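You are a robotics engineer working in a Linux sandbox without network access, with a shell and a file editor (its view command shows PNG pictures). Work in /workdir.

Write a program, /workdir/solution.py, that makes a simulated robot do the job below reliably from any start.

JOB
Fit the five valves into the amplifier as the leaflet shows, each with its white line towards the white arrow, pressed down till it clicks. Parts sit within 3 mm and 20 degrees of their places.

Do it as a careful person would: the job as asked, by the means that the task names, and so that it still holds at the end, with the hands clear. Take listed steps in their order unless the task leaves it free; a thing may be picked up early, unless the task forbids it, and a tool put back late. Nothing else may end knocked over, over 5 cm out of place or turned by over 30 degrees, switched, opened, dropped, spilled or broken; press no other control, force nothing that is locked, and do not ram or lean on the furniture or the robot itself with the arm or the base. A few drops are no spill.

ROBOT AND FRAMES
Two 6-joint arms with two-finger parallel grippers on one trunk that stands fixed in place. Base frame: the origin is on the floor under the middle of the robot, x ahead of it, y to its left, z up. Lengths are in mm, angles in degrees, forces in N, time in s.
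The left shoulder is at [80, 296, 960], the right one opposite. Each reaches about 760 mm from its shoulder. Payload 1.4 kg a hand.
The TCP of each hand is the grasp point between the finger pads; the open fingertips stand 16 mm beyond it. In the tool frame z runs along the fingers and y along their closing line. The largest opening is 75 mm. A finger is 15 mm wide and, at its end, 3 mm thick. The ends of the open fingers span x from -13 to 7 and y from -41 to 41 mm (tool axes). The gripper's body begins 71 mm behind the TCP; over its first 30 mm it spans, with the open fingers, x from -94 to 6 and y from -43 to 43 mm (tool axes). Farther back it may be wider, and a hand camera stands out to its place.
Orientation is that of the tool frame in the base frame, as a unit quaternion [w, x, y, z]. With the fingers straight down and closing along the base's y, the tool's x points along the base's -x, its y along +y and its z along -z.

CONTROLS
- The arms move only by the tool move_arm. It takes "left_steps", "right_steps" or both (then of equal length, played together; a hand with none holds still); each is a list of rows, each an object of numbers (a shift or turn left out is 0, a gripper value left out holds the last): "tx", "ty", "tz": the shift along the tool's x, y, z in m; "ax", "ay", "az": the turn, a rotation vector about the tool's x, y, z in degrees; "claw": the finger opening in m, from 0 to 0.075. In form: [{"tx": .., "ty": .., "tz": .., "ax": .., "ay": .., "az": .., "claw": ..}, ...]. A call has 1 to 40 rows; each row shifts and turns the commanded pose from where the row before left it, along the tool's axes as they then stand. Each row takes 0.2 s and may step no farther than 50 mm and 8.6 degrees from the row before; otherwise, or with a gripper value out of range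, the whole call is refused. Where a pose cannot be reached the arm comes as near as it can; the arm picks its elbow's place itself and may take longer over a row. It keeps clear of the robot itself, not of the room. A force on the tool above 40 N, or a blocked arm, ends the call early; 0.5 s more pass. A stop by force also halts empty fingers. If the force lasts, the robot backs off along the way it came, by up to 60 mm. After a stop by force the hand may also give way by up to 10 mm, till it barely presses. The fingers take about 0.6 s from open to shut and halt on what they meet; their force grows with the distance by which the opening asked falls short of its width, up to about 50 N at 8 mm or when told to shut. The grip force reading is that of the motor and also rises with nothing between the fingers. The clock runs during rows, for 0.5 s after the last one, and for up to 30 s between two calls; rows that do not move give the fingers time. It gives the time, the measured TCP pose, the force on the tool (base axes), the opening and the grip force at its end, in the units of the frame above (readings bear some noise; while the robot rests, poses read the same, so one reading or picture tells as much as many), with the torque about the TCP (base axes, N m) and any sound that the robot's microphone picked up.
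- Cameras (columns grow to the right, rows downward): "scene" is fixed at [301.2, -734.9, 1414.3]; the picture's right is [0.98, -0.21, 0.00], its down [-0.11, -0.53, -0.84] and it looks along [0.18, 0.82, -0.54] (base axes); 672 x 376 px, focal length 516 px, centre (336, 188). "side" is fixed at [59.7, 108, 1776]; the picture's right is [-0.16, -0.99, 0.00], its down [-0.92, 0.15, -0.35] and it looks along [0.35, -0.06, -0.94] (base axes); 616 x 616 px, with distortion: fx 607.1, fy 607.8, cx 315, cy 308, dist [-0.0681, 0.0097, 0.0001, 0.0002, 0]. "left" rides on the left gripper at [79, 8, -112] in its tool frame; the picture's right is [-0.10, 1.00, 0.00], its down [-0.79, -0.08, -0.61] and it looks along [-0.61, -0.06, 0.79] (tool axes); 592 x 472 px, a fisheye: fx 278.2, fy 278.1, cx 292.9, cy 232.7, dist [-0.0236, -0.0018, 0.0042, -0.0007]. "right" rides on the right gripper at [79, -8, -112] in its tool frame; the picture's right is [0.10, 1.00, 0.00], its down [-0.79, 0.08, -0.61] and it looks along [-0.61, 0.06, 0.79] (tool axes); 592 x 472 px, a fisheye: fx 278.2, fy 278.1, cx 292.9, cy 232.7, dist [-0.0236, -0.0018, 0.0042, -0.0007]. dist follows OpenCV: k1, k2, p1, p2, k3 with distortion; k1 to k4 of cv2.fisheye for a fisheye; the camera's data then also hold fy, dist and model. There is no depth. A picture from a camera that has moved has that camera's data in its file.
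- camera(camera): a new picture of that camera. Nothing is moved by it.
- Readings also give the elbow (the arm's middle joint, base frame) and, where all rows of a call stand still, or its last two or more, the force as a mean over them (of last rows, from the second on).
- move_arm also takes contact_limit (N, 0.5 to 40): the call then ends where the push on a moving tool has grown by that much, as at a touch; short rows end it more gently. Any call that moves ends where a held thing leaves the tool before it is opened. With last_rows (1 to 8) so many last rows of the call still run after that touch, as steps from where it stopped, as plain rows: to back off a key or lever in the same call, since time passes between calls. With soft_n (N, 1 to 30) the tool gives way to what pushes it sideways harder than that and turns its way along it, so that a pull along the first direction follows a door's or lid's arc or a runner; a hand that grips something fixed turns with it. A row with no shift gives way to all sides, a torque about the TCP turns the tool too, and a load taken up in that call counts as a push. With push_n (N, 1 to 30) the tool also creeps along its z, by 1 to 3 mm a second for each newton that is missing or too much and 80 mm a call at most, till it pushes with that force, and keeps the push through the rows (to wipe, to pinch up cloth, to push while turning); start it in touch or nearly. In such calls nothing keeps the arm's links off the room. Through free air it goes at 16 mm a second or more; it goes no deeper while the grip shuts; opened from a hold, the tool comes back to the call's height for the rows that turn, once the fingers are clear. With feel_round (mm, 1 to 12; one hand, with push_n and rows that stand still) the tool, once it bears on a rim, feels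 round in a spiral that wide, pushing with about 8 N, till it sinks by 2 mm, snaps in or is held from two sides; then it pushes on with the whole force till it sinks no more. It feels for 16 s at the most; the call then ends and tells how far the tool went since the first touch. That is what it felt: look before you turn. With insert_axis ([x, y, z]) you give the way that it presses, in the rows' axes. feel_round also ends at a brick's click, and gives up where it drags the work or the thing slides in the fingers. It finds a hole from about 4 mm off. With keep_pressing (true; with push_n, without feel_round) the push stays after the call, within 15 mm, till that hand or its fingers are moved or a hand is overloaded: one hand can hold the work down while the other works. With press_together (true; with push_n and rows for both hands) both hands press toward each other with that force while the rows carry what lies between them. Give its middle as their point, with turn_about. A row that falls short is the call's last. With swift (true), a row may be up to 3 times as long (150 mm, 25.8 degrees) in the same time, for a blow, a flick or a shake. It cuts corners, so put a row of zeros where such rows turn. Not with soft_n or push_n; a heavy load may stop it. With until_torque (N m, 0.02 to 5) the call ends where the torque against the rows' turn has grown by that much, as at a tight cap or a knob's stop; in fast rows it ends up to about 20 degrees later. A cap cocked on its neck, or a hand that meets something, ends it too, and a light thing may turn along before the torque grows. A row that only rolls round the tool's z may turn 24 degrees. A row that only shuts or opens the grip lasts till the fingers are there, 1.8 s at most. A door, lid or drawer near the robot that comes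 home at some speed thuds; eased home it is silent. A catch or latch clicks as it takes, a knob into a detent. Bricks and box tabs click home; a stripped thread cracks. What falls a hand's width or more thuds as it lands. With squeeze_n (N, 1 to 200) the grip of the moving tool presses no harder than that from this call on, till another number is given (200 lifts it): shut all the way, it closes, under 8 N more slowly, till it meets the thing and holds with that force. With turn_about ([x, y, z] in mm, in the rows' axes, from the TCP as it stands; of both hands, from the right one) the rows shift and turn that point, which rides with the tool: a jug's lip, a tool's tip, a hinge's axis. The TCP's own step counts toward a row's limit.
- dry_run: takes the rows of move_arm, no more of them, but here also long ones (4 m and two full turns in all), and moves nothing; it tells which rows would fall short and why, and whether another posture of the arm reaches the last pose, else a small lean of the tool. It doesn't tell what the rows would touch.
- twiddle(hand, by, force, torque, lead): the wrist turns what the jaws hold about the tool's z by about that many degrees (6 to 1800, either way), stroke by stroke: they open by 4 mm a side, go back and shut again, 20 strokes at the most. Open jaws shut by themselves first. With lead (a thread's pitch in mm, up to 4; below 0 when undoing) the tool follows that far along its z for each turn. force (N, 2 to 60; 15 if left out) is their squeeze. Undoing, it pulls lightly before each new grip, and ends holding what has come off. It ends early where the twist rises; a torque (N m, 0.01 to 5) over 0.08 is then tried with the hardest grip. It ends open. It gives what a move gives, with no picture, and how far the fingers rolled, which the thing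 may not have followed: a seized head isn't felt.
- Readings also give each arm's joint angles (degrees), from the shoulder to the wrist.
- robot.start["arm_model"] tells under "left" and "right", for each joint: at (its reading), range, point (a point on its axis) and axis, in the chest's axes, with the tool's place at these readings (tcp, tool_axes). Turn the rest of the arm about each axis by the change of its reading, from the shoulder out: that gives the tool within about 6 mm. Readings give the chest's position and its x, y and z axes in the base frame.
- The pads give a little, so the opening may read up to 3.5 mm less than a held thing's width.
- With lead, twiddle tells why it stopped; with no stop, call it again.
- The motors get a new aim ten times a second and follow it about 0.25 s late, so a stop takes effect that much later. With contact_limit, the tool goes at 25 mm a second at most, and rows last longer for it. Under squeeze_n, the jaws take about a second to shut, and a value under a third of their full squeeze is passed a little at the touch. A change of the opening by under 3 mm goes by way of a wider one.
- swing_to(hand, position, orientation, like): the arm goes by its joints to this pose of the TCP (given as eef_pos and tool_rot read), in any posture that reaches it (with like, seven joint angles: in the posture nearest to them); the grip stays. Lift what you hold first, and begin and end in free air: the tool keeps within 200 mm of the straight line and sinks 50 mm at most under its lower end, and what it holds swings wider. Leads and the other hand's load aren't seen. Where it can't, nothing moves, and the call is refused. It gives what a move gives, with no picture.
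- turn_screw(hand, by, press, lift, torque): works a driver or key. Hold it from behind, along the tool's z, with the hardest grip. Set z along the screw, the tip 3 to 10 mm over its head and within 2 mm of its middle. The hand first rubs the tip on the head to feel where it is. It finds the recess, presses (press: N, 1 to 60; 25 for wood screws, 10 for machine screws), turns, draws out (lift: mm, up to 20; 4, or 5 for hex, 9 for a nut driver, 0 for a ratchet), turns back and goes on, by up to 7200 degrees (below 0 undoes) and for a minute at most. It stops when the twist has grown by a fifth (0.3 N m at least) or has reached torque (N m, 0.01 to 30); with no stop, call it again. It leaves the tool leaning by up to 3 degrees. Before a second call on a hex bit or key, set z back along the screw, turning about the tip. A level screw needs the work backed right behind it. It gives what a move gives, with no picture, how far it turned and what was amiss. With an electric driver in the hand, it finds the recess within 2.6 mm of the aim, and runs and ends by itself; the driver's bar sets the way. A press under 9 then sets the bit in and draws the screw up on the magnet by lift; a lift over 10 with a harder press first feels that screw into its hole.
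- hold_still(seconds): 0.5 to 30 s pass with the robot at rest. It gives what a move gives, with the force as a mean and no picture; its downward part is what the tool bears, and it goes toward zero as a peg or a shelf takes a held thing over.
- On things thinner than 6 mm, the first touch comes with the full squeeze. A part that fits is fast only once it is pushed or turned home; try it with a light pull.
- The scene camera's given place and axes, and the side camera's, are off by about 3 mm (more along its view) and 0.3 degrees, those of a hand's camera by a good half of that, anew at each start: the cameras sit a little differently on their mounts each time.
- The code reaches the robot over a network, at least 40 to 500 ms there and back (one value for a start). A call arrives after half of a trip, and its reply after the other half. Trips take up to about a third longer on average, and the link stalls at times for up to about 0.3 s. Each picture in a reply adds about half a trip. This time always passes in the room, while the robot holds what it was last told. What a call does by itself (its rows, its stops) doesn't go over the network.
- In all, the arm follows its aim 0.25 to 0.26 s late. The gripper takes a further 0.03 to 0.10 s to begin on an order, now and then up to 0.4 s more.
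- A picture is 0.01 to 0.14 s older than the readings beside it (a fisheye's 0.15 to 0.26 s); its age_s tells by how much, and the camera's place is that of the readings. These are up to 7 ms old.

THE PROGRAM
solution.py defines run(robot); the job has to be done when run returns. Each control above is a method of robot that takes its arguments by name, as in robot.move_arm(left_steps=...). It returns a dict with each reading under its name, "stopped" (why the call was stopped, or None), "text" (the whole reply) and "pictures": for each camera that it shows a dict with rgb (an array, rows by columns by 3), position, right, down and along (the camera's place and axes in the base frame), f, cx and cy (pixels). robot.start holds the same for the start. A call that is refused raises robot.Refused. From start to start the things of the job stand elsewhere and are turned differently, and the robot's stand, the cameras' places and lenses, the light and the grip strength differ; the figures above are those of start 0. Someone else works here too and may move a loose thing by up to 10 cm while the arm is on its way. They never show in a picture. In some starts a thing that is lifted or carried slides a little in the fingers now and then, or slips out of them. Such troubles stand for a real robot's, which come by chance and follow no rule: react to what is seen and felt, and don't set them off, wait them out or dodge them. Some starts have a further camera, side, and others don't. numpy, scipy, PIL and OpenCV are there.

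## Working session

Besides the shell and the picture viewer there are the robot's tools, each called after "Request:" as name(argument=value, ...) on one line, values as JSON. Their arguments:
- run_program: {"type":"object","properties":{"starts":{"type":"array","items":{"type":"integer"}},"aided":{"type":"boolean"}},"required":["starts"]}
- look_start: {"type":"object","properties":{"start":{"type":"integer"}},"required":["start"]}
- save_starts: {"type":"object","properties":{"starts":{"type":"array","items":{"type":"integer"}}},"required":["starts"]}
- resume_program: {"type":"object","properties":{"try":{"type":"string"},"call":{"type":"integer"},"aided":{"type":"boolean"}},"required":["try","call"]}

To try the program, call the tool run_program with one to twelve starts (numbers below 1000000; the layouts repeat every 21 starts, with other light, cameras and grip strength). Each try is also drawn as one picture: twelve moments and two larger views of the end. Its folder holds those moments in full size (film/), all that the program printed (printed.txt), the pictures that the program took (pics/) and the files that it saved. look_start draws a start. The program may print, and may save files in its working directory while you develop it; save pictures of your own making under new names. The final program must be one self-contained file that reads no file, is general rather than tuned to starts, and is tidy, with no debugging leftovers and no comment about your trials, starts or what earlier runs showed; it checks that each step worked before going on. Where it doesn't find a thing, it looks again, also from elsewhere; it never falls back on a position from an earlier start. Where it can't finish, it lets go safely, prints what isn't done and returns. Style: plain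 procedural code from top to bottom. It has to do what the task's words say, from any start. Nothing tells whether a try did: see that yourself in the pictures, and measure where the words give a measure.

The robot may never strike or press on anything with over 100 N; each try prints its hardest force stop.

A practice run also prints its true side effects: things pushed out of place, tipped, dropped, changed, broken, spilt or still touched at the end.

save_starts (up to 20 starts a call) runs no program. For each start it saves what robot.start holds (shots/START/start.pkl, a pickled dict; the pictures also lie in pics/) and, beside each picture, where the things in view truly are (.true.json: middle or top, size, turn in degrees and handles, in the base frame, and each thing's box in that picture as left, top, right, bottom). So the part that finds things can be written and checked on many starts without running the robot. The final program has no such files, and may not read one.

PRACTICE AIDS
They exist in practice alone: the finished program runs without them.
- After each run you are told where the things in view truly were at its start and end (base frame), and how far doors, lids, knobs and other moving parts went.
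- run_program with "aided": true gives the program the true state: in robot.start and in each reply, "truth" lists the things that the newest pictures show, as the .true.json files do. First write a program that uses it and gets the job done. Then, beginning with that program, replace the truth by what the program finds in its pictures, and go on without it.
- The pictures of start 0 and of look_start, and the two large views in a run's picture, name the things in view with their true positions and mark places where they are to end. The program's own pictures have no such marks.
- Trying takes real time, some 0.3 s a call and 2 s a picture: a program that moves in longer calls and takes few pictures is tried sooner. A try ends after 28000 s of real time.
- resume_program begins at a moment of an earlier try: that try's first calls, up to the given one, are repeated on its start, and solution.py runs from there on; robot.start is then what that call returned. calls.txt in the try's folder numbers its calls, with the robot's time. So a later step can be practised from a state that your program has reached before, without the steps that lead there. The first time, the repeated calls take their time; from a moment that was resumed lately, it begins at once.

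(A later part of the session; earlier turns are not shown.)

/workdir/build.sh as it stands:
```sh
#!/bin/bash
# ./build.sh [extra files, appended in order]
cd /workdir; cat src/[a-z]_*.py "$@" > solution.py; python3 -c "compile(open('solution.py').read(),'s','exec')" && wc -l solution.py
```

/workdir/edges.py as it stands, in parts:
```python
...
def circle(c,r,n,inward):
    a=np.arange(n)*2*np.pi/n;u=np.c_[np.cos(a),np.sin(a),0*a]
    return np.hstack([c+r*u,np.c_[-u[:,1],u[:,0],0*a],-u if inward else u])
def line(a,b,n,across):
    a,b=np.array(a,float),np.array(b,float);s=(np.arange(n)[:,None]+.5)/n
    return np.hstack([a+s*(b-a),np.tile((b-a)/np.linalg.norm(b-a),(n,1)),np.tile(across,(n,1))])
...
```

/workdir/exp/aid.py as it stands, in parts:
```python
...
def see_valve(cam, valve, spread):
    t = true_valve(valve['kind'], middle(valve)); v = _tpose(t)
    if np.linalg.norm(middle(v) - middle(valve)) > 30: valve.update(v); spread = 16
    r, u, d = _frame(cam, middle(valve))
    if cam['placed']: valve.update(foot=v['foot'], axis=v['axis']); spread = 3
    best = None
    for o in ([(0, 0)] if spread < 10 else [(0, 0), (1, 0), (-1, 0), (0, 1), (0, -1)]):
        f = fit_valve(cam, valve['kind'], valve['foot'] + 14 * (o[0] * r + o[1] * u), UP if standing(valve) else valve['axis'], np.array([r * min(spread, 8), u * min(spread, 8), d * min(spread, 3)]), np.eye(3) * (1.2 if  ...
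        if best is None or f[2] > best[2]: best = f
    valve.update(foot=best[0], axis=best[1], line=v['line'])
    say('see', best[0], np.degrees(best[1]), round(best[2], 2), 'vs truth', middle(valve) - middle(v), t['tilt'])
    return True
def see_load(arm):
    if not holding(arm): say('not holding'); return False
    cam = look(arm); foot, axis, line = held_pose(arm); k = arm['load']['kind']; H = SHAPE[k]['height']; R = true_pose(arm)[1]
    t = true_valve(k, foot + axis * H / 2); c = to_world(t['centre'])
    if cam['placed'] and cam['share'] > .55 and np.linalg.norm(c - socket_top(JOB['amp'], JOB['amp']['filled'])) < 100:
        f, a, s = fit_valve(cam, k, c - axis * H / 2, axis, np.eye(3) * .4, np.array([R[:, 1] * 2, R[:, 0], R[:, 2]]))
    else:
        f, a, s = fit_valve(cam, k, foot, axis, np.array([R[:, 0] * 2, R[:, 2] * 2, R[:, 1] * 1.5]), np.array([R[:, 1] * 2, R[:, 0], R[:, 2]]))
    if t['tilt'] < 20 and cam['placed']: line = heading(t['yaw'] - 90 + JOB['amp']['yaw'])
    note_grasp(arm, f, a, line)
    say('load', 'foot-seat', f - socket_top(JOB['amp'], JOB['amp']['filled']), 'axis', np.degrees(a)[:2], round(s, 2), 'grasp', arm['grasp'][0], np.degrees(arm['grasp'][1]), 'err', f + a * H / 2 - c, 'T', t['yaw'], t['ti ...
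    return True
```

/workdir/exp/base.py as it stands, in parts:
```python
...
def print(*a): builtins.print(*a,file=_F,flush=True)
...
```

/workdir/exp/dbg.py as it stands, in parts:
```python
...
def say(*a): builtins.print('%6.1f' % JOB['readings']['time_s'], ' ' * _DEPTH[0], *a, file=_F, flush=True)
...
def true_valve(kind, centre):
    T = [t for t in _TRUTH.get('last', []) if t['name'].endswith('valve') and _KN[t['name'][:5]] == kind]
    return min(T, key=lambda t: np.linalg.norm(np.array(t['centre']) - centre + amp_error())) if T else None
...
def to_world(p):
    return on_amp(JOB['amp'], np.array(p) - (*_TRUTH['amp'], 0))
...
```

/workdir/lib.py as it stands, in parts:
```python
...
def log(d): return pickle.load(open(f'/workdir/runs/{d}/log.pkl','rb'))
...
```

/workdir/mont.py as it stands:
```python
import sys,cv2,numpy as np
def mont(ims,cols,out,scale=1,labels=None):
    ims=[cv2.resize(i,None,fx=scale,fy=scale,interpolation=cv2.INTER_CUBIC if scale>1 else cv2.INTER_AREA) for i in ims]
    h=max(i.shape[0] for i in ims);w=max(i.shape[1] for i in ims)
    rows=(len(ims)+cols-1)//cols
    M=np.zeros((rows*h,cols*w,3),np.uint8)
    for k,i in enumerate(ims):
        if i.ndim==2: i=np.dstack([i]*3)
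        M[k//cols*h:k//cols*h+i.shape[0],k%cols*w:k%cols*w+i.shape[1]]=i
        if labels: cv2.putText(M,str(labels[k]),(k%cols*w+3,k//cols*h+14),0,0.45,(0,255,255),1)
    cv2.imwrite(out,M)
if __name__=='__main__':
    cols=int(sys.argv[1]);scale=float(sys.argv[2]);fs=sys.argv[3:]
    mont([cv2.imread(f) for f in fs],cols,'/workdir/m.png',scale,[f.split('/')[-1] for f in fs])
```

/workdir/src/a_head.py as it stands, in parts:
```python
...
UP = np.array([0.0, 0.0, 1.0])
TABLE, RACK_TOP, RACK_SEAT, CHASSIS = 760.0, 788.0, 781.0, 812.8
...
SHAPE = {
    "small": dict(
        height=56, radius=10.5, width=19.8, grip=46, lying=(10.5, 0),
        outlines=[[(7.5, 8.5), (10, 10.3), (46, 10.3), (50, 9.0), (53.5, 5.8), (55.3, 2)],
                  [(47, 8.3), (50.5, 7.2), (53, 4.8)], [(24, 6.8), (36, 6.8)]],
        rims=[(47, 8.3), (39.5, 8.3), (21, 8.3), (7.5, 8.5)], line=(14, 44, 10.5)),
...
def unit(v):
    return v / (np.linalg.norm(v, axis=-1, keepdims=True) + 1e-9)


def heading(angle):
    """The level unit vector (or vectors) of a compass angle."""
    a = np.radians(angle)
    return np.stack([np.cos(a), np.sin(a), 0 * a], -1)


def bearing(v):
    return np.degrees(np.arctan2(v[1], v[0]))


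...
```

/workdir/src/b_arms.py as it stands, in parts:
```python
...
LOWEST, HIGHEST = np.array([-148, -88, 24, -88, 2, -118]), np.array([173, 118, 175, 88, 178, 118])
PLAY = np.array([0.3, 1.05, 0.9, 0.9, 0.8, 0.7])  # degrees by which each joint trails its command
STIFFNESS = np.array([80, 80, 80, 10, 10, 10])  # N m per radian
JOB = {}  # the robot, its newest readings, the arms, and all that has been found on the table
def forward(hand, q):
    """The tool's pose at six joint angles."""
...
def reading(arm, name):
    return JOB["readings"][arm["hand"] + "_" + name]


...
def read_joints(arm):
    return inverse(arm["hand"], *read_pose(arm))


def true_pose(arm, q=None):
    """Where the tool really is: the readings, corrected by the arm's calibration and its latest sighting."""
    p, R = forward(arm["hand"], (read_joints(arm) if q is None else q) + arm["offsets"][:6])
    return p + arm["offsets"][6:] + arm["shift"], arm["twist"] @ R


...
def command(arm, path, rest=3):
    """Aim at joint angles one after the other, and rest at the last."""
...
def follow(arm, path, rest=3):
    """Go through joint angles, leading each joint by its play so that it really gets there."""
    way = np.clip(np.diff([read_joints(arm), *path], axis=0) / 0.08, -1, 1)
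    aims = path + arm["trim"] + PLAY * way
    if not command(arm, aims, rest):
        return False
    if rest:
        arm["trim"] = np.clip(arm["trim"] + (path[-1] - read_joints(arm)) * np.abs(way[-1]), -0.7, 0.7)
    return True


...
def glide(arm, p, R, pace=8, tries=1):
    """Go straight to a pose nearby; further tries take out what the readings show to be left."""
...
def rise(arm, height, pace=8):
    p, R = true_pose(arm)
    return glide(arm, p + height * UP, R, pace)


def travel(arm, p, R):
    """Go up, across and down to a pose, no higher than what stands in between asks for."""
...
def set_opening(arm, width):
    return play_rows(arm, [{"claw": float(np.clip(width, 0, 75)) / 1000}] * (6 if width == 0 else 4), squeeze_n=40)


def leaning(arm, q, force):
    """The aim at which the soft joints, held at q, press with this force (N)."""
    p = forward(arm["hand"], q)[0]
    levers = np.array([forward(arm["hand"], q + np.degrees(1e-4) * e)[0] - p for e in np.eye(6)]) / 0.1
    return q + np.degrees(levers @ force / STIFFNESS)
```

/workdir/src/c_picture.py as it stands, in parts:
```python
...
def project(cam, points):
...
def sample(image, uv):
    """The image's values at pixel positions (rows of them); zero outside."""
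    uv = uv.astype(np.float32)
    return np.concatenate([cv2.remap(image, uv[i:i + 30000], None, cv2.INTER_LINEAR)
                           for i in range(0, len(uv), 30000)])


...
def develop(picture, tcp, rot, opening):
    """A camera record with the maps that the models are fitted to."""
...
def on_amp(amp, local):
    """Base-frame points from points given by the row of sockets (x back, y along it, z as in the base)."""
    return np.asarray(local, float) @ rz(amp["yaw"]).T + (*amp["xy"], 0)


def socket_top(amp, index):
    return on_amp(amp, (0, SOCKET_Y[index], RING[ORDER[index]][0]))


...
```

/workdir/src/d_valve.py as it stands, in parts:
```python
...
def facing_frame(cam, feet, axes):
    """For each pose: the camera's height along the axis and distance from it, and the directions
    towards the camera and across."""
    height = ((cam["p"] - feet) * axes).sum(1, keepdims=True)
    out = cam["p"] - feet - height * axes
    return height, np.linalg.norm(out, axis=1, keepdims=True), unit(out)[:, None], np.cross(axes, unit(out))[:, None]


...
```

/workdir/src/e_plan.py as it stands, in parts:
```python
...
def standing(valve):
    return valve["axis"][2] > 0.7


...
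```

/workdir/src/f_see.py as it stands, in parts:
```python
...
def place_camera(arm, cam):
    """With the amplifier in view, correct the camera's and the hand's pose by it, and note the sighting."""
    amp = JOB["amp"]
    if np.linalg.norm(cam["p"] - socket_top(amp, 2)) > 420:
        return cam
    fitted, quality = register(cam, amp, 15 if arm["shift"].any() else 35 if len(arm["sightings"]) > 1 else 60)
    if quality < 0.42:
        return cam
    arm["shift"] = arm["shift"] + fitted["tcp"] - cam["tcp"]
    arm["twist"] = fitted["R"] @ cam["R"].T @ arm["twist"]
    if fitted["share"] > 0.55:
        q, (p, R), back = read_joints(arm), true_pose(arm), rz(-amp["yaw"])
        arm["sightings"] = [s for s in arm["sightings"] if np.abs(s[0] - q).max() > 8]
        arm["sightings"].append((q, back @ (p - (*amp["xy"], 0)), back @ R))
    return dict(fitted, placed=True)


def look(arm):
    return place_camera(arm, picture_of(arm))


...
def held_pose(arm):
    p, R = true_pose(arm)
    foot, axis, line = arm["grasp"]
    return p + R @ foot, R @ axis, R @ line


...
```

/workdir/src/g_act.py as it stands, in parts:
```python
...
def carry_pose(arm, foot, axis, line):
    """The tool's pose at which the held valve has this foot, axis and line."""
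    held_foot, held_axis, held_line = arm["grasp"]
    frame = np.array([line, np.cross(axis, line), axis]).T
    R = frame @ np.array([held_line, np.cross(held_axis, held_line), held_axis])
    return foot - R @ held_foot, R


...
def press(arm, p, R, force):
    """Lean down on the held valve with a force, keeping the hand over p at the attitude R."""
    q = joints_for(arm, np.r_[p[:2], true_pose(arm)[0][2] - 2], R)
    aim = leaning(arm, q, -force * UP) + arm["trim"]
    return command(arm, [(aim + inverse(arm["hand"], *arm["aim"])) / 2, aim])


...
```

```bash
cd /workdir && cat > t22.py <<'E'
from lib import *
np.set_printoptions(precision=2)
im=np.full((640,1500,3),255,np.uint8)
for r,d in enumerate(['016_start67','016_start68']):
    L=log(d);S=[l for l in L if l[0] in('stair','wait')];q0=S[0][1]
    for j in range(6):
        o=np.array([125+250*j,160+320*r]);sc=45 if j else 110
        P=np.array([(l[1][j]-q0[j],-(l[2][j]-q0[j])) for l in S])*sc+o
        cv2.line(im,tuple((o+(-110,110)).tolist()),tuple((o+(110,-110)).tolist()),(200,200,200))
        cv2.polylines(im,[P.astype(np.int32)],False,(255,0,0))
        for p in P: cv2.circle(im,tuple(p.astype(int).tolist()),2,(0,0,255),-1)
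    G=[l for l in L if l[0]=='glide'];print(d,[round(np.linalg.norm(forward('right',l[2])[0]-forward('right',l[4])[0]),1) for l in G])
    if r==0:
        for a,b in list(zip(G,G[1:]))[2:14]: print('want',b[4]-a[2],'got',b[2]-a[2],'lag',b[1]-b[2])
cv2.imwrite('m.png',im)
E
python3 t22.py | sed 's/np.float64//g'
```

```text
016_start67 [(1.9), (1.4), (1.4), (3.6), (0.3), (0.3), (3.5), (4.0), (5.0), (4.0), (2.3), (3.0), (3.8), (4.6), (4.7), (2.0), (1.1), (1.2), (1.8), (1.6), (2.3), (1.2), (1.6), (1.0), (1.7), (1.0), (1.4), (0.3), (0.7), (1.6), (4.3), (1.9), (1.7), (1.6), (0.7), (2.6), (1.1), (2.0), (2.3), (3.3), (3.3), (1.6), (0.7), (0.7), (0.8), (2.1), (1.5), (3.2)]
want [-0.19 -1.3   1.91 -1.48 -0.24 -0.02] got [-0.25 -1.4   2.63 -1.84 -0.43 -0.18] lag [-0.17 -1.05  0.36 -0.74 -0.25  0.08]
want [ 0.06  0.1  -0.72  0.35  0.19  0.16] got [ 0.29  0.07 -0.71  0.34  0.76  0.29] lag [ 0.12  1.08 -1.45  1.07  0.78  0.67]
want [-0.23  0.03 -0.01  0.02 -0.57 -0.12] got [-0.28 -0.04  0.05 -0.09 -0.8  -0.42] lag [-0.29  0.49 -0.71  0.45 -0.59 -0.43]
want [-0.15 -0.1   0.55 -0.36  0.26  0.73] got [-0.14 -0.09 -0.02 -0.1   0.68  0.96] lag [-0.3  -1.01  0.92 -0.97  0.59  0.74]
want [-0.01 -0.01  0.57 -0.26 -0.42 -0.23] got [ 0.06  0.05  1.2  -0.74 -0.9  -0.47] lag [-0.12 -0.14  0.29 -0.48 -0.53 -0.42]
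want [-0.08 -0.06 -0.63  0.48  0.48  0.24] got [-0.26  0.03 -1.61  1.17  0.8   0.43] lag [-0.11 -0.85 -0.53  0.64  0.74  0.79]
want [ 0.14  0.63 -0.48  1.   -0.62 -1.13] got [ 0.34  0.75 -0.13  1.03 -0.91 -1.3 ] lag [ 0.26  0.9  -0.88  0.6  -0.56 -0.44]
want [-0.19 -0.12 -0.35 -0.04  0.3   0.17] got [-0.32 -0.1  -0.2  -0.1   0.73  0.29] lag [-0.21 -1.22 -1.02 -0.63  0.61  0.84]
want [ 0.12 -0.02 -0.14  0.06 -0.43 -0.12] got [ 0.32  0.12 -0.1   0.11 -0.85 -0.15] lag [ 0.19 -0.59 -1.06  0.4  -0.57 -0.53]
want [-0.2  -1.66  2.17 -1.36  1.03  0.31] got [-0.33 -1.26  1.88 -1.84  1.52  0.45] lag [-0.28 -1.66  1.03 -0.74  0.54  0.73]
want [ 0.13 -0.4   0.29  0.47 -0.49 -0.14] got [ 0.34 -0.66  0.59  1.07 -0.91 -0.27] lag [ 0.12 -1.4   0.73  0.47 -0.64 -0.54]
want [-0.21  0.26 -0.3  -0.59  0.42  0.14] got [-0.41  0.09 -0.44 -1.2   0.7   0.34] lag [-0.28  0.87 -0.93 -0.73  0.68  0.66]
016_start68 [(1.3), (1.0), (0.3), (1.1), (1.8), (0.9), (0.6), (2.0), (2.3), (4.5), (1.7), (2.5), (1.8), (2.7), (3.1), (2.8), (0.8), (0.8), (2.9), (1.3), (1.6), (3.5), (3.2), (5.6), (3.9), (1.2), (2.6), (3.6), (1.7), (1.0), (2.4), (2.6), (1.2), (3.6), (0.8), (1.2), (2.1), (1.7), (5.4), (4.2), (1.9), (2.6), (3.1), (2.5), (4.3), (1.8), (1.7), (1.5)]
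```

View /workdir/m.png

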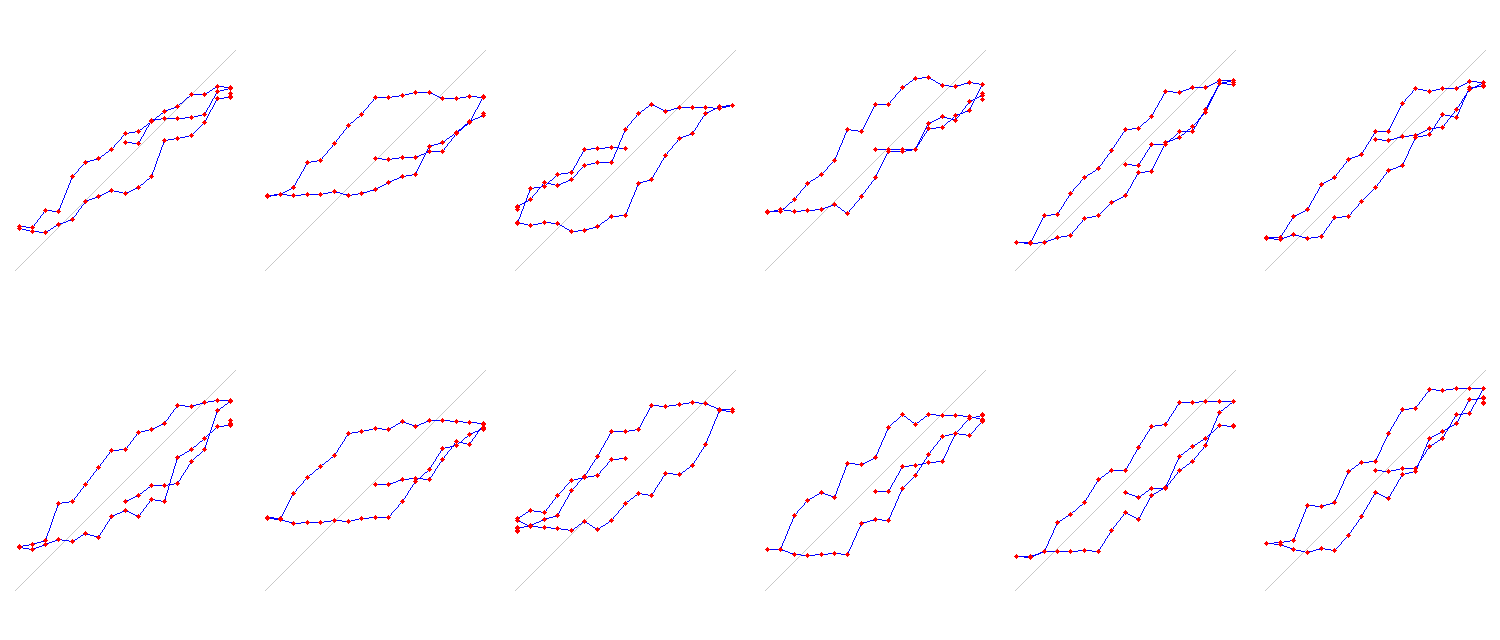

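```bash
cd /workdir && cat >> lib.py <<'E'
def rec_cam(r):
    pic=dict(r['pic'],rgb=cv2.imdecode(r['png'],1));c=develop(pic,*r['read'],r['opening']);c.update(p=r['p'],R=r['R'],tcp=r['tcp'],rgb=pic['rgb'],placed=r['placed'],rot=r['rot']);return c
KN={'small':'small','brown':'power','tall ':'rectifier'}
def rec_truth(r):
    out=[]
    for t in r['truth']:
        if not t['name'].endswith('valve'): continue
        k=KN[t['name'][:5]];y=r['amp']['yaw'];c=on_amp(r['amp'],np.array(t['centre'])-(*r['trueamp'],0))
        a=UP.copy() if t['tilt']<45 else heading(t['yaw']-90+y)*np.sin(np.radians(t['tilt']))+UP*np.cos(np.radians(t['tilt']))
        f=c-a*SHAPE[k]['height']/2
        if t['tilt']<=1: f[2]=t['foot_top_z'][0]
        out.append(dict(kind=k,foot=f,axis=a,line=heading(t['yaw']-90+y),tilt=t['tilt'],centre=c,held=r['load']==k and np.linalg.norm(c-r['tcp'])<40))
    return out
E
cat > t23.py <<'E'
from lib import *
runs=sys.argv[1:]
Z=np.arange(0,112,.5);Rr=np.arange(3,24,.25)
acc={}
for d in runs:
    for r in log(d):
        if not r['placed'] or r['share']<.6 or r['trueamp'] is None: continue
        c=None
        for v in rec_truth(r):
            if v['tilt']>1 or np.linalg.norm(v['centre']-r['p'])>215: continue
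            c=c or rec_cam(r)
            uv=project(c,v['foot']+np.array([[0,0,5.],[0,0,30]]))
            if sample(c['free'],uv[None]).min()<1 or np.abs(uv[0,0]-293)>70: continue
            f,a=v['foot'],UP;h,dist,tw,ac=[x[0] for x in facing_frame(c,f[None],a[None])]
            zz,rr=np.meshgrid(Z,Rr,indexing='ij');out=[]
            e0=np.arccos(rr/dist)
            for name,angs in (('side',None),('near',np.linspace(-1.1,1.1,12)),('far',np.pi+np.linspace(-1.1,1.1,12))):
                tot=0;A=[e0,-e0] if angs is None else [np.full(zz.shape,x) for x in angs]
                for an in A:
                    o=np.cos(an)[...,None]*tw+np.sin(an)[...,None]*ac;P=f+zz[...,None]*a+rr[...,None]*o
                    T=np.broadcast_to(a,P.shape) if angs is None else np.cross(a,o)
                    uv=project(c,P);al=unit(project(c,P+.1*T)-uv);e=sample(c['edges'],uv);x,y=al[...,0],al[...,1]
                    tot=tot+e[...,0]*(y*y-x*x)-e[...,1]*2*x*y
                out.append(tot/len(A))
            acc.setdefault(v['kind'],[]).append(out)
ims=[];lab=[]
for k,L in acc.items():
    M=np.mean(L,0);print(k,len(L))
    for m,n in zip(M,('side','near','far')):
        im=cv2.applyColorMap((np.clip(m[::-1]/.9,0,1)*255).astype(np.uint8),cv2.COLORMAP_INFERNO);im=cv2.resize(im,None,fx=2,fy=4,interpolation=cv2.INTER_NEAREST)
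        for z in range(0,112,10): cv2.putText(im,'-%d'%z,(0,int((111.75-z)*8)+4),0,.35,(255,255,255))
        for x in range(5,24,5): cv2.line(im,(int((x-3+.125)*8),0),(int((x-3+.125)*8),30),(255,255,255))
        ims.append(im);lab.append(k[:2]+n)
mont(ims,9,'m.png',labels=lab)
E
python3 t23.py 015_start79 015_start66
```

```text
small 6
power 13
rectifier 5
```

View /workdir/m.png

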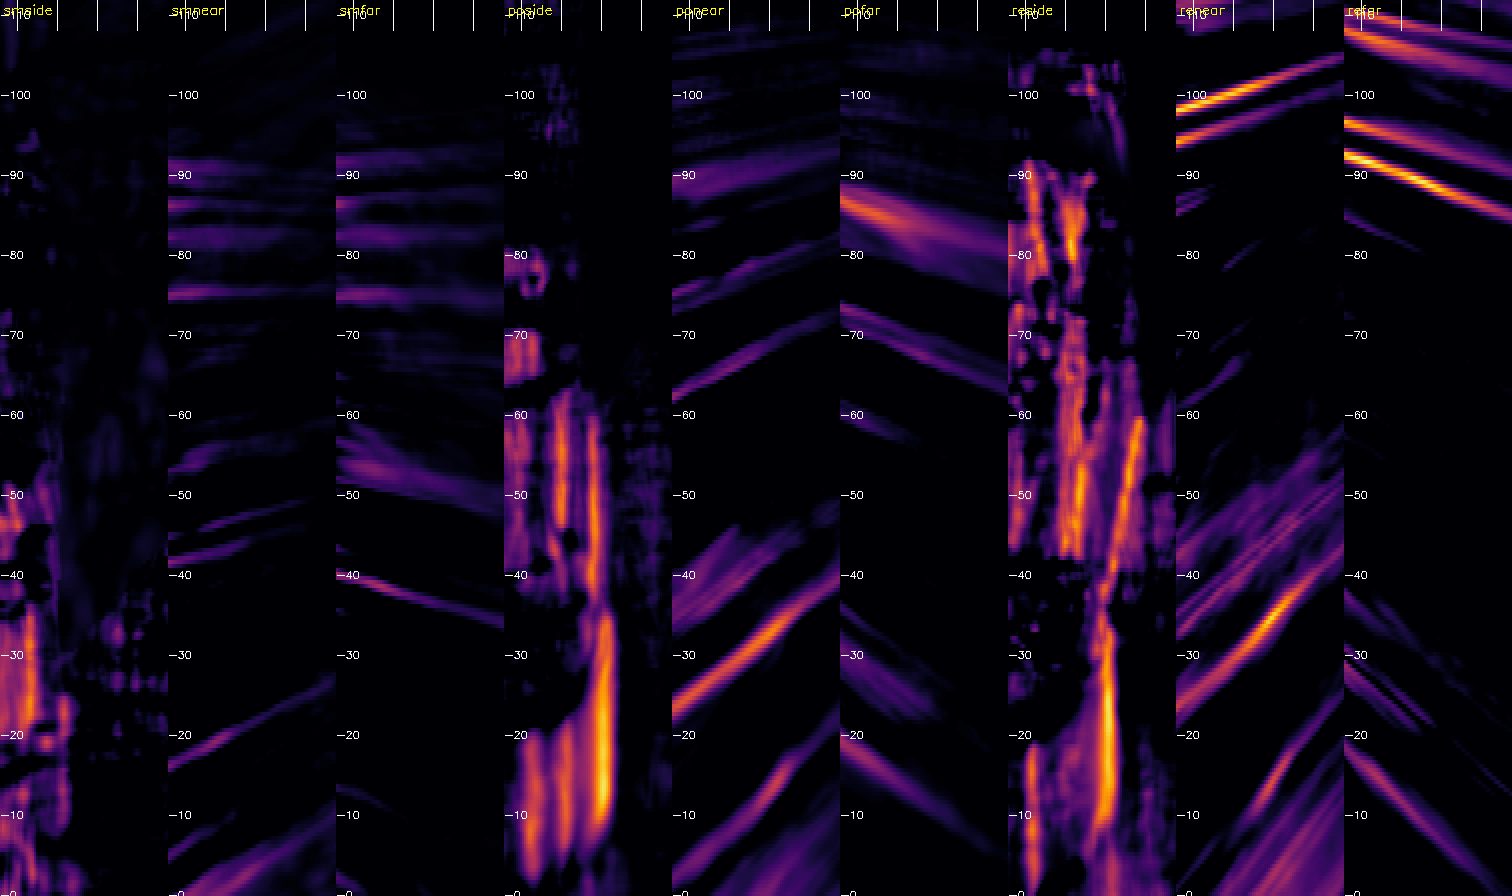

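```bash
cd /workdir && sed -i 's/if quality < 0.42:/if quality < 0.5:/' src/f_see.py && python3 - <<'E'
s=open('src/b_arms.py').read()
s=s.replace("PLAY = np.array([0.3, 1.05, 0.9, 0.9, 0.8, 0.7])","PLAY = np.array([0.22, 1.05, 0.8, 0.7, 0.6, 0.6])")
s=s.replace('''arm["trim"] + (path[-1] - read_joints(arm)) * np.abs(way[-1]), -0.7, 0.7)''','''arm["trim"] + 0.3 * (path[-1] - read_joints(arm)) * np.abs(way[-1]), -0.6, 0.6)''')
open('src/b_arms.py','w').write(s)
s=open('exp/aid.py').read()
s=s.replace("np.eye(3) * (1.2 if standing(valve) else 3))","np.eye(3) * (0.2 if standing(valve) else 3))").replace("d * min(spread, 3)]","d * min(spread, 1.5)]")
s=s.replace("np.array([R[:, 1] * 2, R[:, 0], R[:, 2]]))","np.array([R[:, 1] * 2, R[:, 0], R[:, 2]]) * (.03 if k == 'small' else .6))")
s=s.replace("np.array([R[:, 0] * 2, R[:, 2] * 2, R[:, 1] * 1.5])","np.array([R[:, 0] * 1, R[:, 2] * 1, R[:, 1] * 1.5])")
s=s.replace("    if cam['placed']: valve.update(foot=v['foot'], axis=v['axis']); spread = 3\n","    if cam['placed'] and cam['share'] > .6: valve.update(foot=v['foot'], axis=v['axis']); spread = 2\n")
open('exp/aid.py','w').write(s)
E
cat > exp/e10.py <<'E'


def insert(arm, index):
    seat, line = socket_top(JOB["amp"], index), heading(JOB["amp"]["yaw"] + 180)
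    travel(arm, *carry_pose(arm, seat + 24 * UP, UP, line)); see_load(arm)
    glide(arm, *carry_pose(arm, seat + 12 * UP, UP, line)); see_load(arm)
    rnd = np.random.default_rng(int(JOB['readings']['time_s'] * 10)); k = arm['load']['kind']; H = SHAPE[k]['height']
    def T():
        look(arm); f, a, _ = held_pose(arm); t = true_valve(k, f + a * H / 2)
        return 'c %s tilt %d yaw %d z %d |' % ((to_world(t['centre']) - seat)[:2], t['tilt'], t['yaw'], t['foot_top_z'][0]), t
    for n in range(12):
        off = heading(rnd.uniform(0, 360)) * rnd.uniform(.5, 3.5); yaw = 0 if n < 9 else rnd.choice([-14, 14, -25, 25])
        if n >= 9: off *= 0
        ln = heading(bearing(line) + yaw)
        glide(arm, *carry_pose(arm, seat + off + 12 * UP, UP, ln)); see_load(arm)
        glide(arm, *carry_pose(arm, seat + off + (1.5, 0, 7), UP, ln), tries=2)
        q = read_joints(arm); e = np.eye(6)[1]; command(arm, [q + arm['trim']])
        q = read_joints(arm); f0 = held_pose(arm)[0]
        p1, R1 = true_pose(arm, q + e); rate = (p1 + R1 @ arm['grasp'][0] - f0)[2]
        dq = (f0[2] - seat[2] + 2.5) / -rate
        command(arm, [q + arm['trim'] + e * (PLAY[1] + dq * s) for s in (0, .33, .66, 1)])
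        a, t = T(); foot = held_pose(arm)[0] - seat; ax = np.degrees(held_pose(arm)[1][:2]); p, R = true_pose(arm); out = []
        for force in (2, 4, 6): press(arm, p, R, force)
        b, t = T()
        say('TRY', k, 'dyaw', yaw, 'foot', foot, ax, 'touch', a, 'pressed', b, 'IN' if t['foot_top_z'][0] < seat[2] - 2.5 else '')
        if JOB['clicked']: break
        command(arm, [read_joints(arm) + arm['trim']])
        for i in range(4):
            p = true_pose(arm)[0]; glide(arm, p + (seat[2] + 12 - held_pose(arm)[0][2]) * UP, R, pace=3)
            if held_pose(arm)[0][2] > seat[2] + 6: break
            command(arm, [leaning(arm, read_joints(arm), (4 + 2 * i) * UP)]); command(arm, [read_joints(arm)])
    # seat it properly and photograph it
    for n in range(6):
        if JOB['clicked']: break
        glide(arm, *carry_pose(arm, seat + 12 * UP, UP, line)); see_load(arm); glide(arm, *carry_pose(arm, seat + 5 * UP, UP, line), tries=3)
        p, R = true_pose(arm); p = p + (seat - held_pose(arm)[0]) * (1, 1, 0); glide(arm, p - 7 * UP, R, pace=2)
        for force in (3, 6): press(arm, p, R, force)
        if T()[1]['foot_top_z'][0] < seat[2] - 2:
            for force in (9, 12, 14, 16, 18, 20):
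                if JOB['clicked'] or not press(arm, p, R, force): break
        command(arm, [read_joints(arm) + arm['trim']])
    if JOB['clicked']:
        arm["load"].update(foot=np.r_[seat[:2], CHASSIS], axis=UP, line=line, seated=True); JOB['amp']['filled'] = index + 1
        set_opening(arm, 60 if k == 'small' else reading(arm, 'gripper_width') + 14); arm['load'] = None; p, R = true_pose(arm); look(arm)
        for back in (8, 16, 30):
            glide(arm, p - back * unit(R[:, 2] * (1, 1, 0)) + back / 3 * UP, R); look(arm)
        rise(arm, 50); look(arm); JOB['clicked'] = False
        return True
    return False
E
./build.sh exp/aid.py exp/e10.py exp/dbg.py
```

```text
1148 solution.py
```

Request:
run_program(starts=[70,72,76,80], aided=true)

```text
start 70: the program ran to its end; ended at 2225 s after 1249 calls; force stops 0; side effects: none; picture: runs/017_start70/film.png
truly, at the start (base frame, mm): small preamp valve middle [397.0, 117.0, 809.0], turned -65.0 degrees; small preamp valve middle [397.0, 227.0, 809.0], turned -120.0 degrees; brown based power valve middle [326.0, 117.0, 803.0], turned -40.0 degrees; brown based power valve middle [388.0, 305.0, 803.0], turned 160.0 degrees; tall rectifier valve middle [563.0, 195.0, 814.0], turned -19.0 degrees; valve rack middle [442.0, 175.0, 774.0], turned -90.0 degrees; memory stick middle [595.0, 335.0, 764.0], turned 70.0 degrees; valve amplifier middle [550.0, -150.0, 815.0], turned -90.0 degrees; computer mouse middle [147.0, 593.0, 783.0], turned 8.0 degrees
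truly, at the end (base frame, mm): small preamp valve middle [525.0, -49.0, 843.0], turned -89.0 degrees; small preamp valve middle [527.0, -92.0, 841.0], turned -89.0 degrees; brown based power valve middle [526.0, -142.0, 857.0], turned -90.0 degrees; brown based power valve middle [526.0, -194.0, 857.0], turned -89.0 degrees; tall rectifier valve middle [526.0, -247.0, 867.0], turned -90.0 degrees; computer mouse middle [147.0, 593.0, 783.0], turned 8.0 degrees; echo pedal footswitch middle [594.0, -485.0, 806.0], slid to -0.0 (shut 0.0, open 2.0); drive pedal footswitch middle [594.0, -365.0, 806.0], slid to -0.0 (shut 0.0, open 2.0); memory stick middle [595.0, 335.0, 764.0], turned 70.0 degrees; valve rack middle [442.0, 175.0, 774.0], turned -90.0 degrees; echo pedal middle [630.0, -485.0, 778.0], turned -90.0 degrees; drive pedal middle [630.0, -365.0, 778.0], turned -90.0 degrees; echo time knob middle [666.0, -468.0, 803.0], turned to 135.0 degrees (shut 0.0, open 270.0); echo mix knob middle [666.0, -502.0, 803.0], turned to 135.0 degrees (shut 0.0, open 270.0); drive tone knob middle [666.0, -382.0, 803.0], turned to 135.0 degrees (shut 0.0, open 270.0); drive gain knob middle [666.0, -348.0, 803.0], turned to 135.0 degrees (shut 0.0, open 270.0)
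truly, parts that move: mouse button slides from 0 (shut) to 1 (open) mm: -0 at the start, -0 to -0 on the way, -0 at the end; scroll wheel turns from 0 (shut) to 360 (open) degrees: 0 at the start, 0 to 0 on the way, 0 at the end; drive pedal footswitch slides from 0 (shut) to 2 (open) mm: -0 at the start, -0 to -0 on the way, -0 at the end; drive gain knob turns from 0 (shut) to 270 (open) degrees: 135 at the start, 135 to 135 on the way, 135 at the end; drive tone knob turns from 0 (shut) to 270 (open) degrees: 135 at the start, 135 to 135 on the way, 135 at the end; echo pedal footswitch slides from 0 (shut) to 2 (open) mm: -0 at the start, -0 to -0 on the way, -0 at the end; echo time knob turns from 0 (shut) to 270 (open) degrees: 135 at the start, 135 to 135 on the way, 135 at the end; echo mix knob turns from 0 (shut) to 270 (open) degrees: 135 at the start, 135 to 135 on the way, 135 at the end

start 72: the program ran to its end; ended at 508 s after 297 calls; force stops 0; side effects: valve pre is still touched; picture: runs/017_start72/film.png
truly, at the start (base frame, mm): small preamp valve middle [383.0, 177.0, 809.0], turned -65.0 degrees; small preamp valve middle [384.0, 287.0, 809.0], turned -120.0 degrees; brown based power valve middle [494.0, 83.0, 803.0], turned -116.0 degrees; brown based power valve middle [316.0, 266.0, 803.0], turned -172.0 degrees; tall rectifier valve middle [534.0, 299.0, 814.0], turned -70.0 degrees; valve rack middle [428.0, 234.0, 774.0], turned -90.0 degrees; valve amplifier middle [550.0, -100.0, 815.0], turned -90.0 degrees; memory stick middle [595.0, 385.0, 764.0], turned 70.0 degrees
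truly, at the end (base frame, mm): small preamp valve middle [523.0, 1.0, 848.0], turned -91.0 degrees; small preamp valve middle [384.0, 287.0, 809.0], turned -120.0 degrees; brown based power valve middle [494.0, 83.0, 803.0], turned -116.0 degrees; brown based power valve middle [316.0, 266.0, 803.0], turned -172.0 degrees; tall rectifier valve middle [534.0, 299.0, 814.0], turned -70.0 degrees; valve amplifier middle [550.0, -100.0, 815.0], turned -90.0 degrees; amplifier leaflet middle [775.0, -40.0, 893.0], turned -90.0 degrees; valve rack middle [428.0, 234.0, 774.0], turned -90.0 degrees; drive pedal footswitch middle [594.0, -315.0, 806.0], slid to -0.0 (shut 0.0, open 2.0); drive gain knob middle [666.0, -298.0, 803.0], turned to 135.0 degrees (shut 0.0, open 270.0); drive pedal middle [630.0, -315.0, 778.0], turned -90.0 degrees; drive tone knob middle [666.0, -332.0, 803.0], turned to 135.0 degrees (shut 0.0, open 270.0); patch lead plug middle [699.0, -331.0, 778.0], turned -90.0 degrees; echo pedal middle [630.0, -435.0, 778.0], turned -90.0 degrees; memory stick middle [595.0, 385.0, 764.0], turned 70.0 degrees; echo mix knob middle [666.0, -452.0, 803.0], turned to 135.0 degrees (shut 0.0, open 270.0)
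truly, parts that move: drive pedal footswitch slides from 0 (shut) to 2 (open) mm: -0 at the start, -0 to -0 on the way, -0 at the end; drive gain knob turns from 0 (shut) to 270 (open) degrees: 135 at the start, 135 to 135 on the way, 135 at the end; drive tone knob turns from 0 (shut) to 270 (open) degrees: 135 at the start, 135 to 135 on the way, 135 at the end; echo pedal footswitch slides from 0 (shut) to 2 (open) mm: -0 at the start, -0 to -0 on the way, -0 at the end; echo time knob turns from 0 (shut) to 270 (open) degrees: 135 at the start, 135 to 135 on the way, 135 at the end; echo mix knob turns from 0 (shut) to 270 (open) degrees: 135 at the start, 135 to 135 on the way, 135 at the end
Not done 0

start 76: the program ran to its end; ended at 1868 s after 1215 calls; force stops 0; side effects: none; picture: runs/017_start76/film.png
truly, at the start (base frame, mm): small preamp valve middle [360.0, 79.0, 809.0], turned -70.0 degrees; small preamp valve middle [370.0, 189.0, 809.0], turned -125.0 degrees; brown based power valve middle [488.0, 300.0, 803.0], turned 32.0 degrees; brown based power valve middle [570.0, 243.0, 803.0], turned 94.0 degrees; tall rectifier valve middle [551.0, 112.0, 814.0], turned -49.0 degrees; valve rack middle [410.0, 133.0, 774.0], turned -95.0 degrees; valve amplifier middle [550.0, -150.0, 815.0], turned -90.0 degrees; memory stick middle [595.0, 335.0, 764.0], turned 70.0 degrees; computer mouse middle [147.0, 593.0, 783.0], turned 8.0 degrees; mouse button middle [135.0, 616.0, 794.0], slid to -0.0 (shut 0.0, open 1.0); scroll wheel middle [147.0, 629.0, 786.0], turned to 0.0 degrees (shut 0.0, open 360.0)
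truly, at the end (base frame, mm): small preamp valve middle [526.0, -49.0, 841.0], turned -91.0 degrees; small preamp valve middle [527.0, -92.0, 841.0], turned -91.0 degrees; brown based power valve middle [526.0, -194.0, 857.0], turned -90.0 degrees; brown based power valve middle [527.0, -142.0, 857.0], turned -90.0 degrees; tall rectifier valve middle [527.0, -246.0, 867.0], turned -90.0 degrees; computer mouse middle [147.0, 593.0, 783.0], turned 8.0 degrees; echo pedal footswitch middle [594.0, -485.0, 806.0], slid to -0.0 (shut 0.0, open 2.0); drive pedal footswitch middle [594.0, -365.0, 806.0], slid to -0.0 (shut 0.0, open 2.0); memory stick middle [595.0, 335.0, 764.0], turned 70.0 degrees; echo pedal middle [630.0, -485.0, 778.0], turned -90.0 degrees; valve rack middle [410.0, 133.0, 774.0], turned -95.0 degrees; drive pedal middle [630.0, -365.0, 778.0], turned -90.0 degrees; echo time knob middle [666.0, -468.0, 803.0], turned to 135.0 degrees (shut 0.0, open 270.0); echo mix knob middle [666.0, -502.0, 803.0], turned to 135.0 degrees (shut 0.0, open 270.0); drive tone knob middle [666.0, -382.0, 803.0], turned to 135.0 degrees (shut 0.0, open 270.0); drive gain knob middle [666.0, -348.0, 803.0], turned to 135.0 degrees (shut 0.0, open 270.0)
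truly, parts that move: mouse button slides from 0 (shut) to 1 (open) mm: -0 at the start, -0 to -0 on the way, -0 at the end; scroll wheel turns from 0 (shut) to 360 (open) degrees: 0 at the start, 0 to 0 on the way, 0 at the end; drive pedal footswitch slides from 0 (shut) to 2 (open) mm: -0 at the start, -0 to -0 on the way, -0 at the end; drive gain knob turns from 0 (shut) to 270 (open) degrees: 135 at the start, 135 to 135 on the way, 135 at the end; drive tone knob turns from 0 (shut) to 270 (open) degrees: 135 at the start, 135 to 135 on the way, 135 at the end; echo pedal footswitch slides from 0 (shut) to 2 (open) mm: -0 at the start, -0 to -0 on the way, -0 at the end; echo time knob turns from 0 (shut) to 270 (open) degrees: 135 at the start, 135 to 135 on the way, 135 at the end; echo mix knob turns from 0 (shut) to 270 (open) degrees: 135 at the start, 135 to 135 on the way, 135 at the end

start 80: the program ran to its end; ended at 626 s after 343 calls; force stops 0; side effects: valve pre is still touched; picture: runs/017_start80/film.png
truly, at the start (base frame, mm): small preamp valve middle [388.0, 174.0, 809.0], turned -77.0 degrees; small preamp valve middle [410.0, 282.0, 809.0], turned -132.0 degrees; brown based power valve middle [535.0, 207.0, 803.0], turned 84.0 degrees; brown based power valve middle [517.0, 121.0, 803.0], turned 177.0 degrees; tall rectifier valve middle [420.0, 41.0, 814.0], turned 164.0 degrees; valve rack middle [444.0, 222.0, 774.0], turned -102.0 degrees; memory stick middle [595.0, 335.0, 764.0], turned 70.0 degrees; valve amplifier middle [550.0, -150.0, 815.0], turned -90.0 degrees; computer mouse middle [147.0, 593.0, 783.0], turned 8.0 degrees
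truly, at the end (base frame, mm): small preamp valve middle [524.0, -52.0, 848.0], turned -90.0 degrees; small preamp valve middle [410.0, 282.0, 809.0], turned -132.0 degrees; brown based power valve middle [535.0, 207.0, 803.0], turned 84.0 degrees; brown based power valve middle [517.0, 121.0, 803.0], turned 177.0 degrees; tall rectifier valve middle [420.0, 41.0, 814.0], turned 164.0 degrees; valve amplifier middle [550.0, -150.0, 815.0], turned -90.0 degrees; amplifier leaflet middle [775.0, -90.0, 893.0], turned -90.0 degrees; valve rack middle [444.0, 222.0, 774.0], turned -102.0 degrees; drive pedal footswitch middle [594.0, -365.0, 806.0], slid to -0.0 (shut 0.0, open 2.0); drive gain knob middle [666.0, -348.0, 803.0], turned to 135.0 degrees (shut 0.0, open 270.0); drive pedal middle [630.0, -365.0, 778.0], turned -90.0 degrees; computer mouse middle [147.0, 593.0, 783.0], turned 8.0 degrees; drive tone knob middle [666.0, -382.0, 803.0], turned to 135.0 degrees (shut 0.0, open 270.0); patch lead plug middle [699.0, -381.0, 778.0], turned -90.0 degrees; memory stick middle [595.0, 335.0, 764.0], turned 70.0 degrees; top pedestal drawer middle [573.0, -270.0, 503.0], slid to 0.0 (shut 0.0, open 455.0)
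truly, parts that move: mouse button slides from 0 (shut) to 1 (open) mm: -0 at the start, -0 to -0 on the way, -0 at the end; scroll wheel turns from 0 (shut) to 360 (open) degrees: 0 at the start, 0 to 0 on the way, 0 at the end; drive pedal footswitch slides from 0 (shut) to 2 (open) mm: -0 at the start, -0 to -0 on the way, -0 at the end; drive gain knob turns from 0 (shut) to 270 (open) degrees: 135 at the start, 135 to 135 on the way, 135 at the end; drive tone knob turns from 0 (shut) to 270 (open) degrees: 135 at the start, 135 to 135 on the way, 135 at the end; echo pedal footswitch slides from 0 (shut) to 2 (open) mm: -0 at the start, -0 to -0 on the way, -0 at the end; echo time knob turns from 0 (shut) to 270 (open) degrees: 135 at the start, 135 to 135 on the way, 135 at the end; echo mix knob turns from 0 (shut) to 270 (open) degrees: 135 at the start, 135 to 135 on the way, 135 at the end
Not done 0
```

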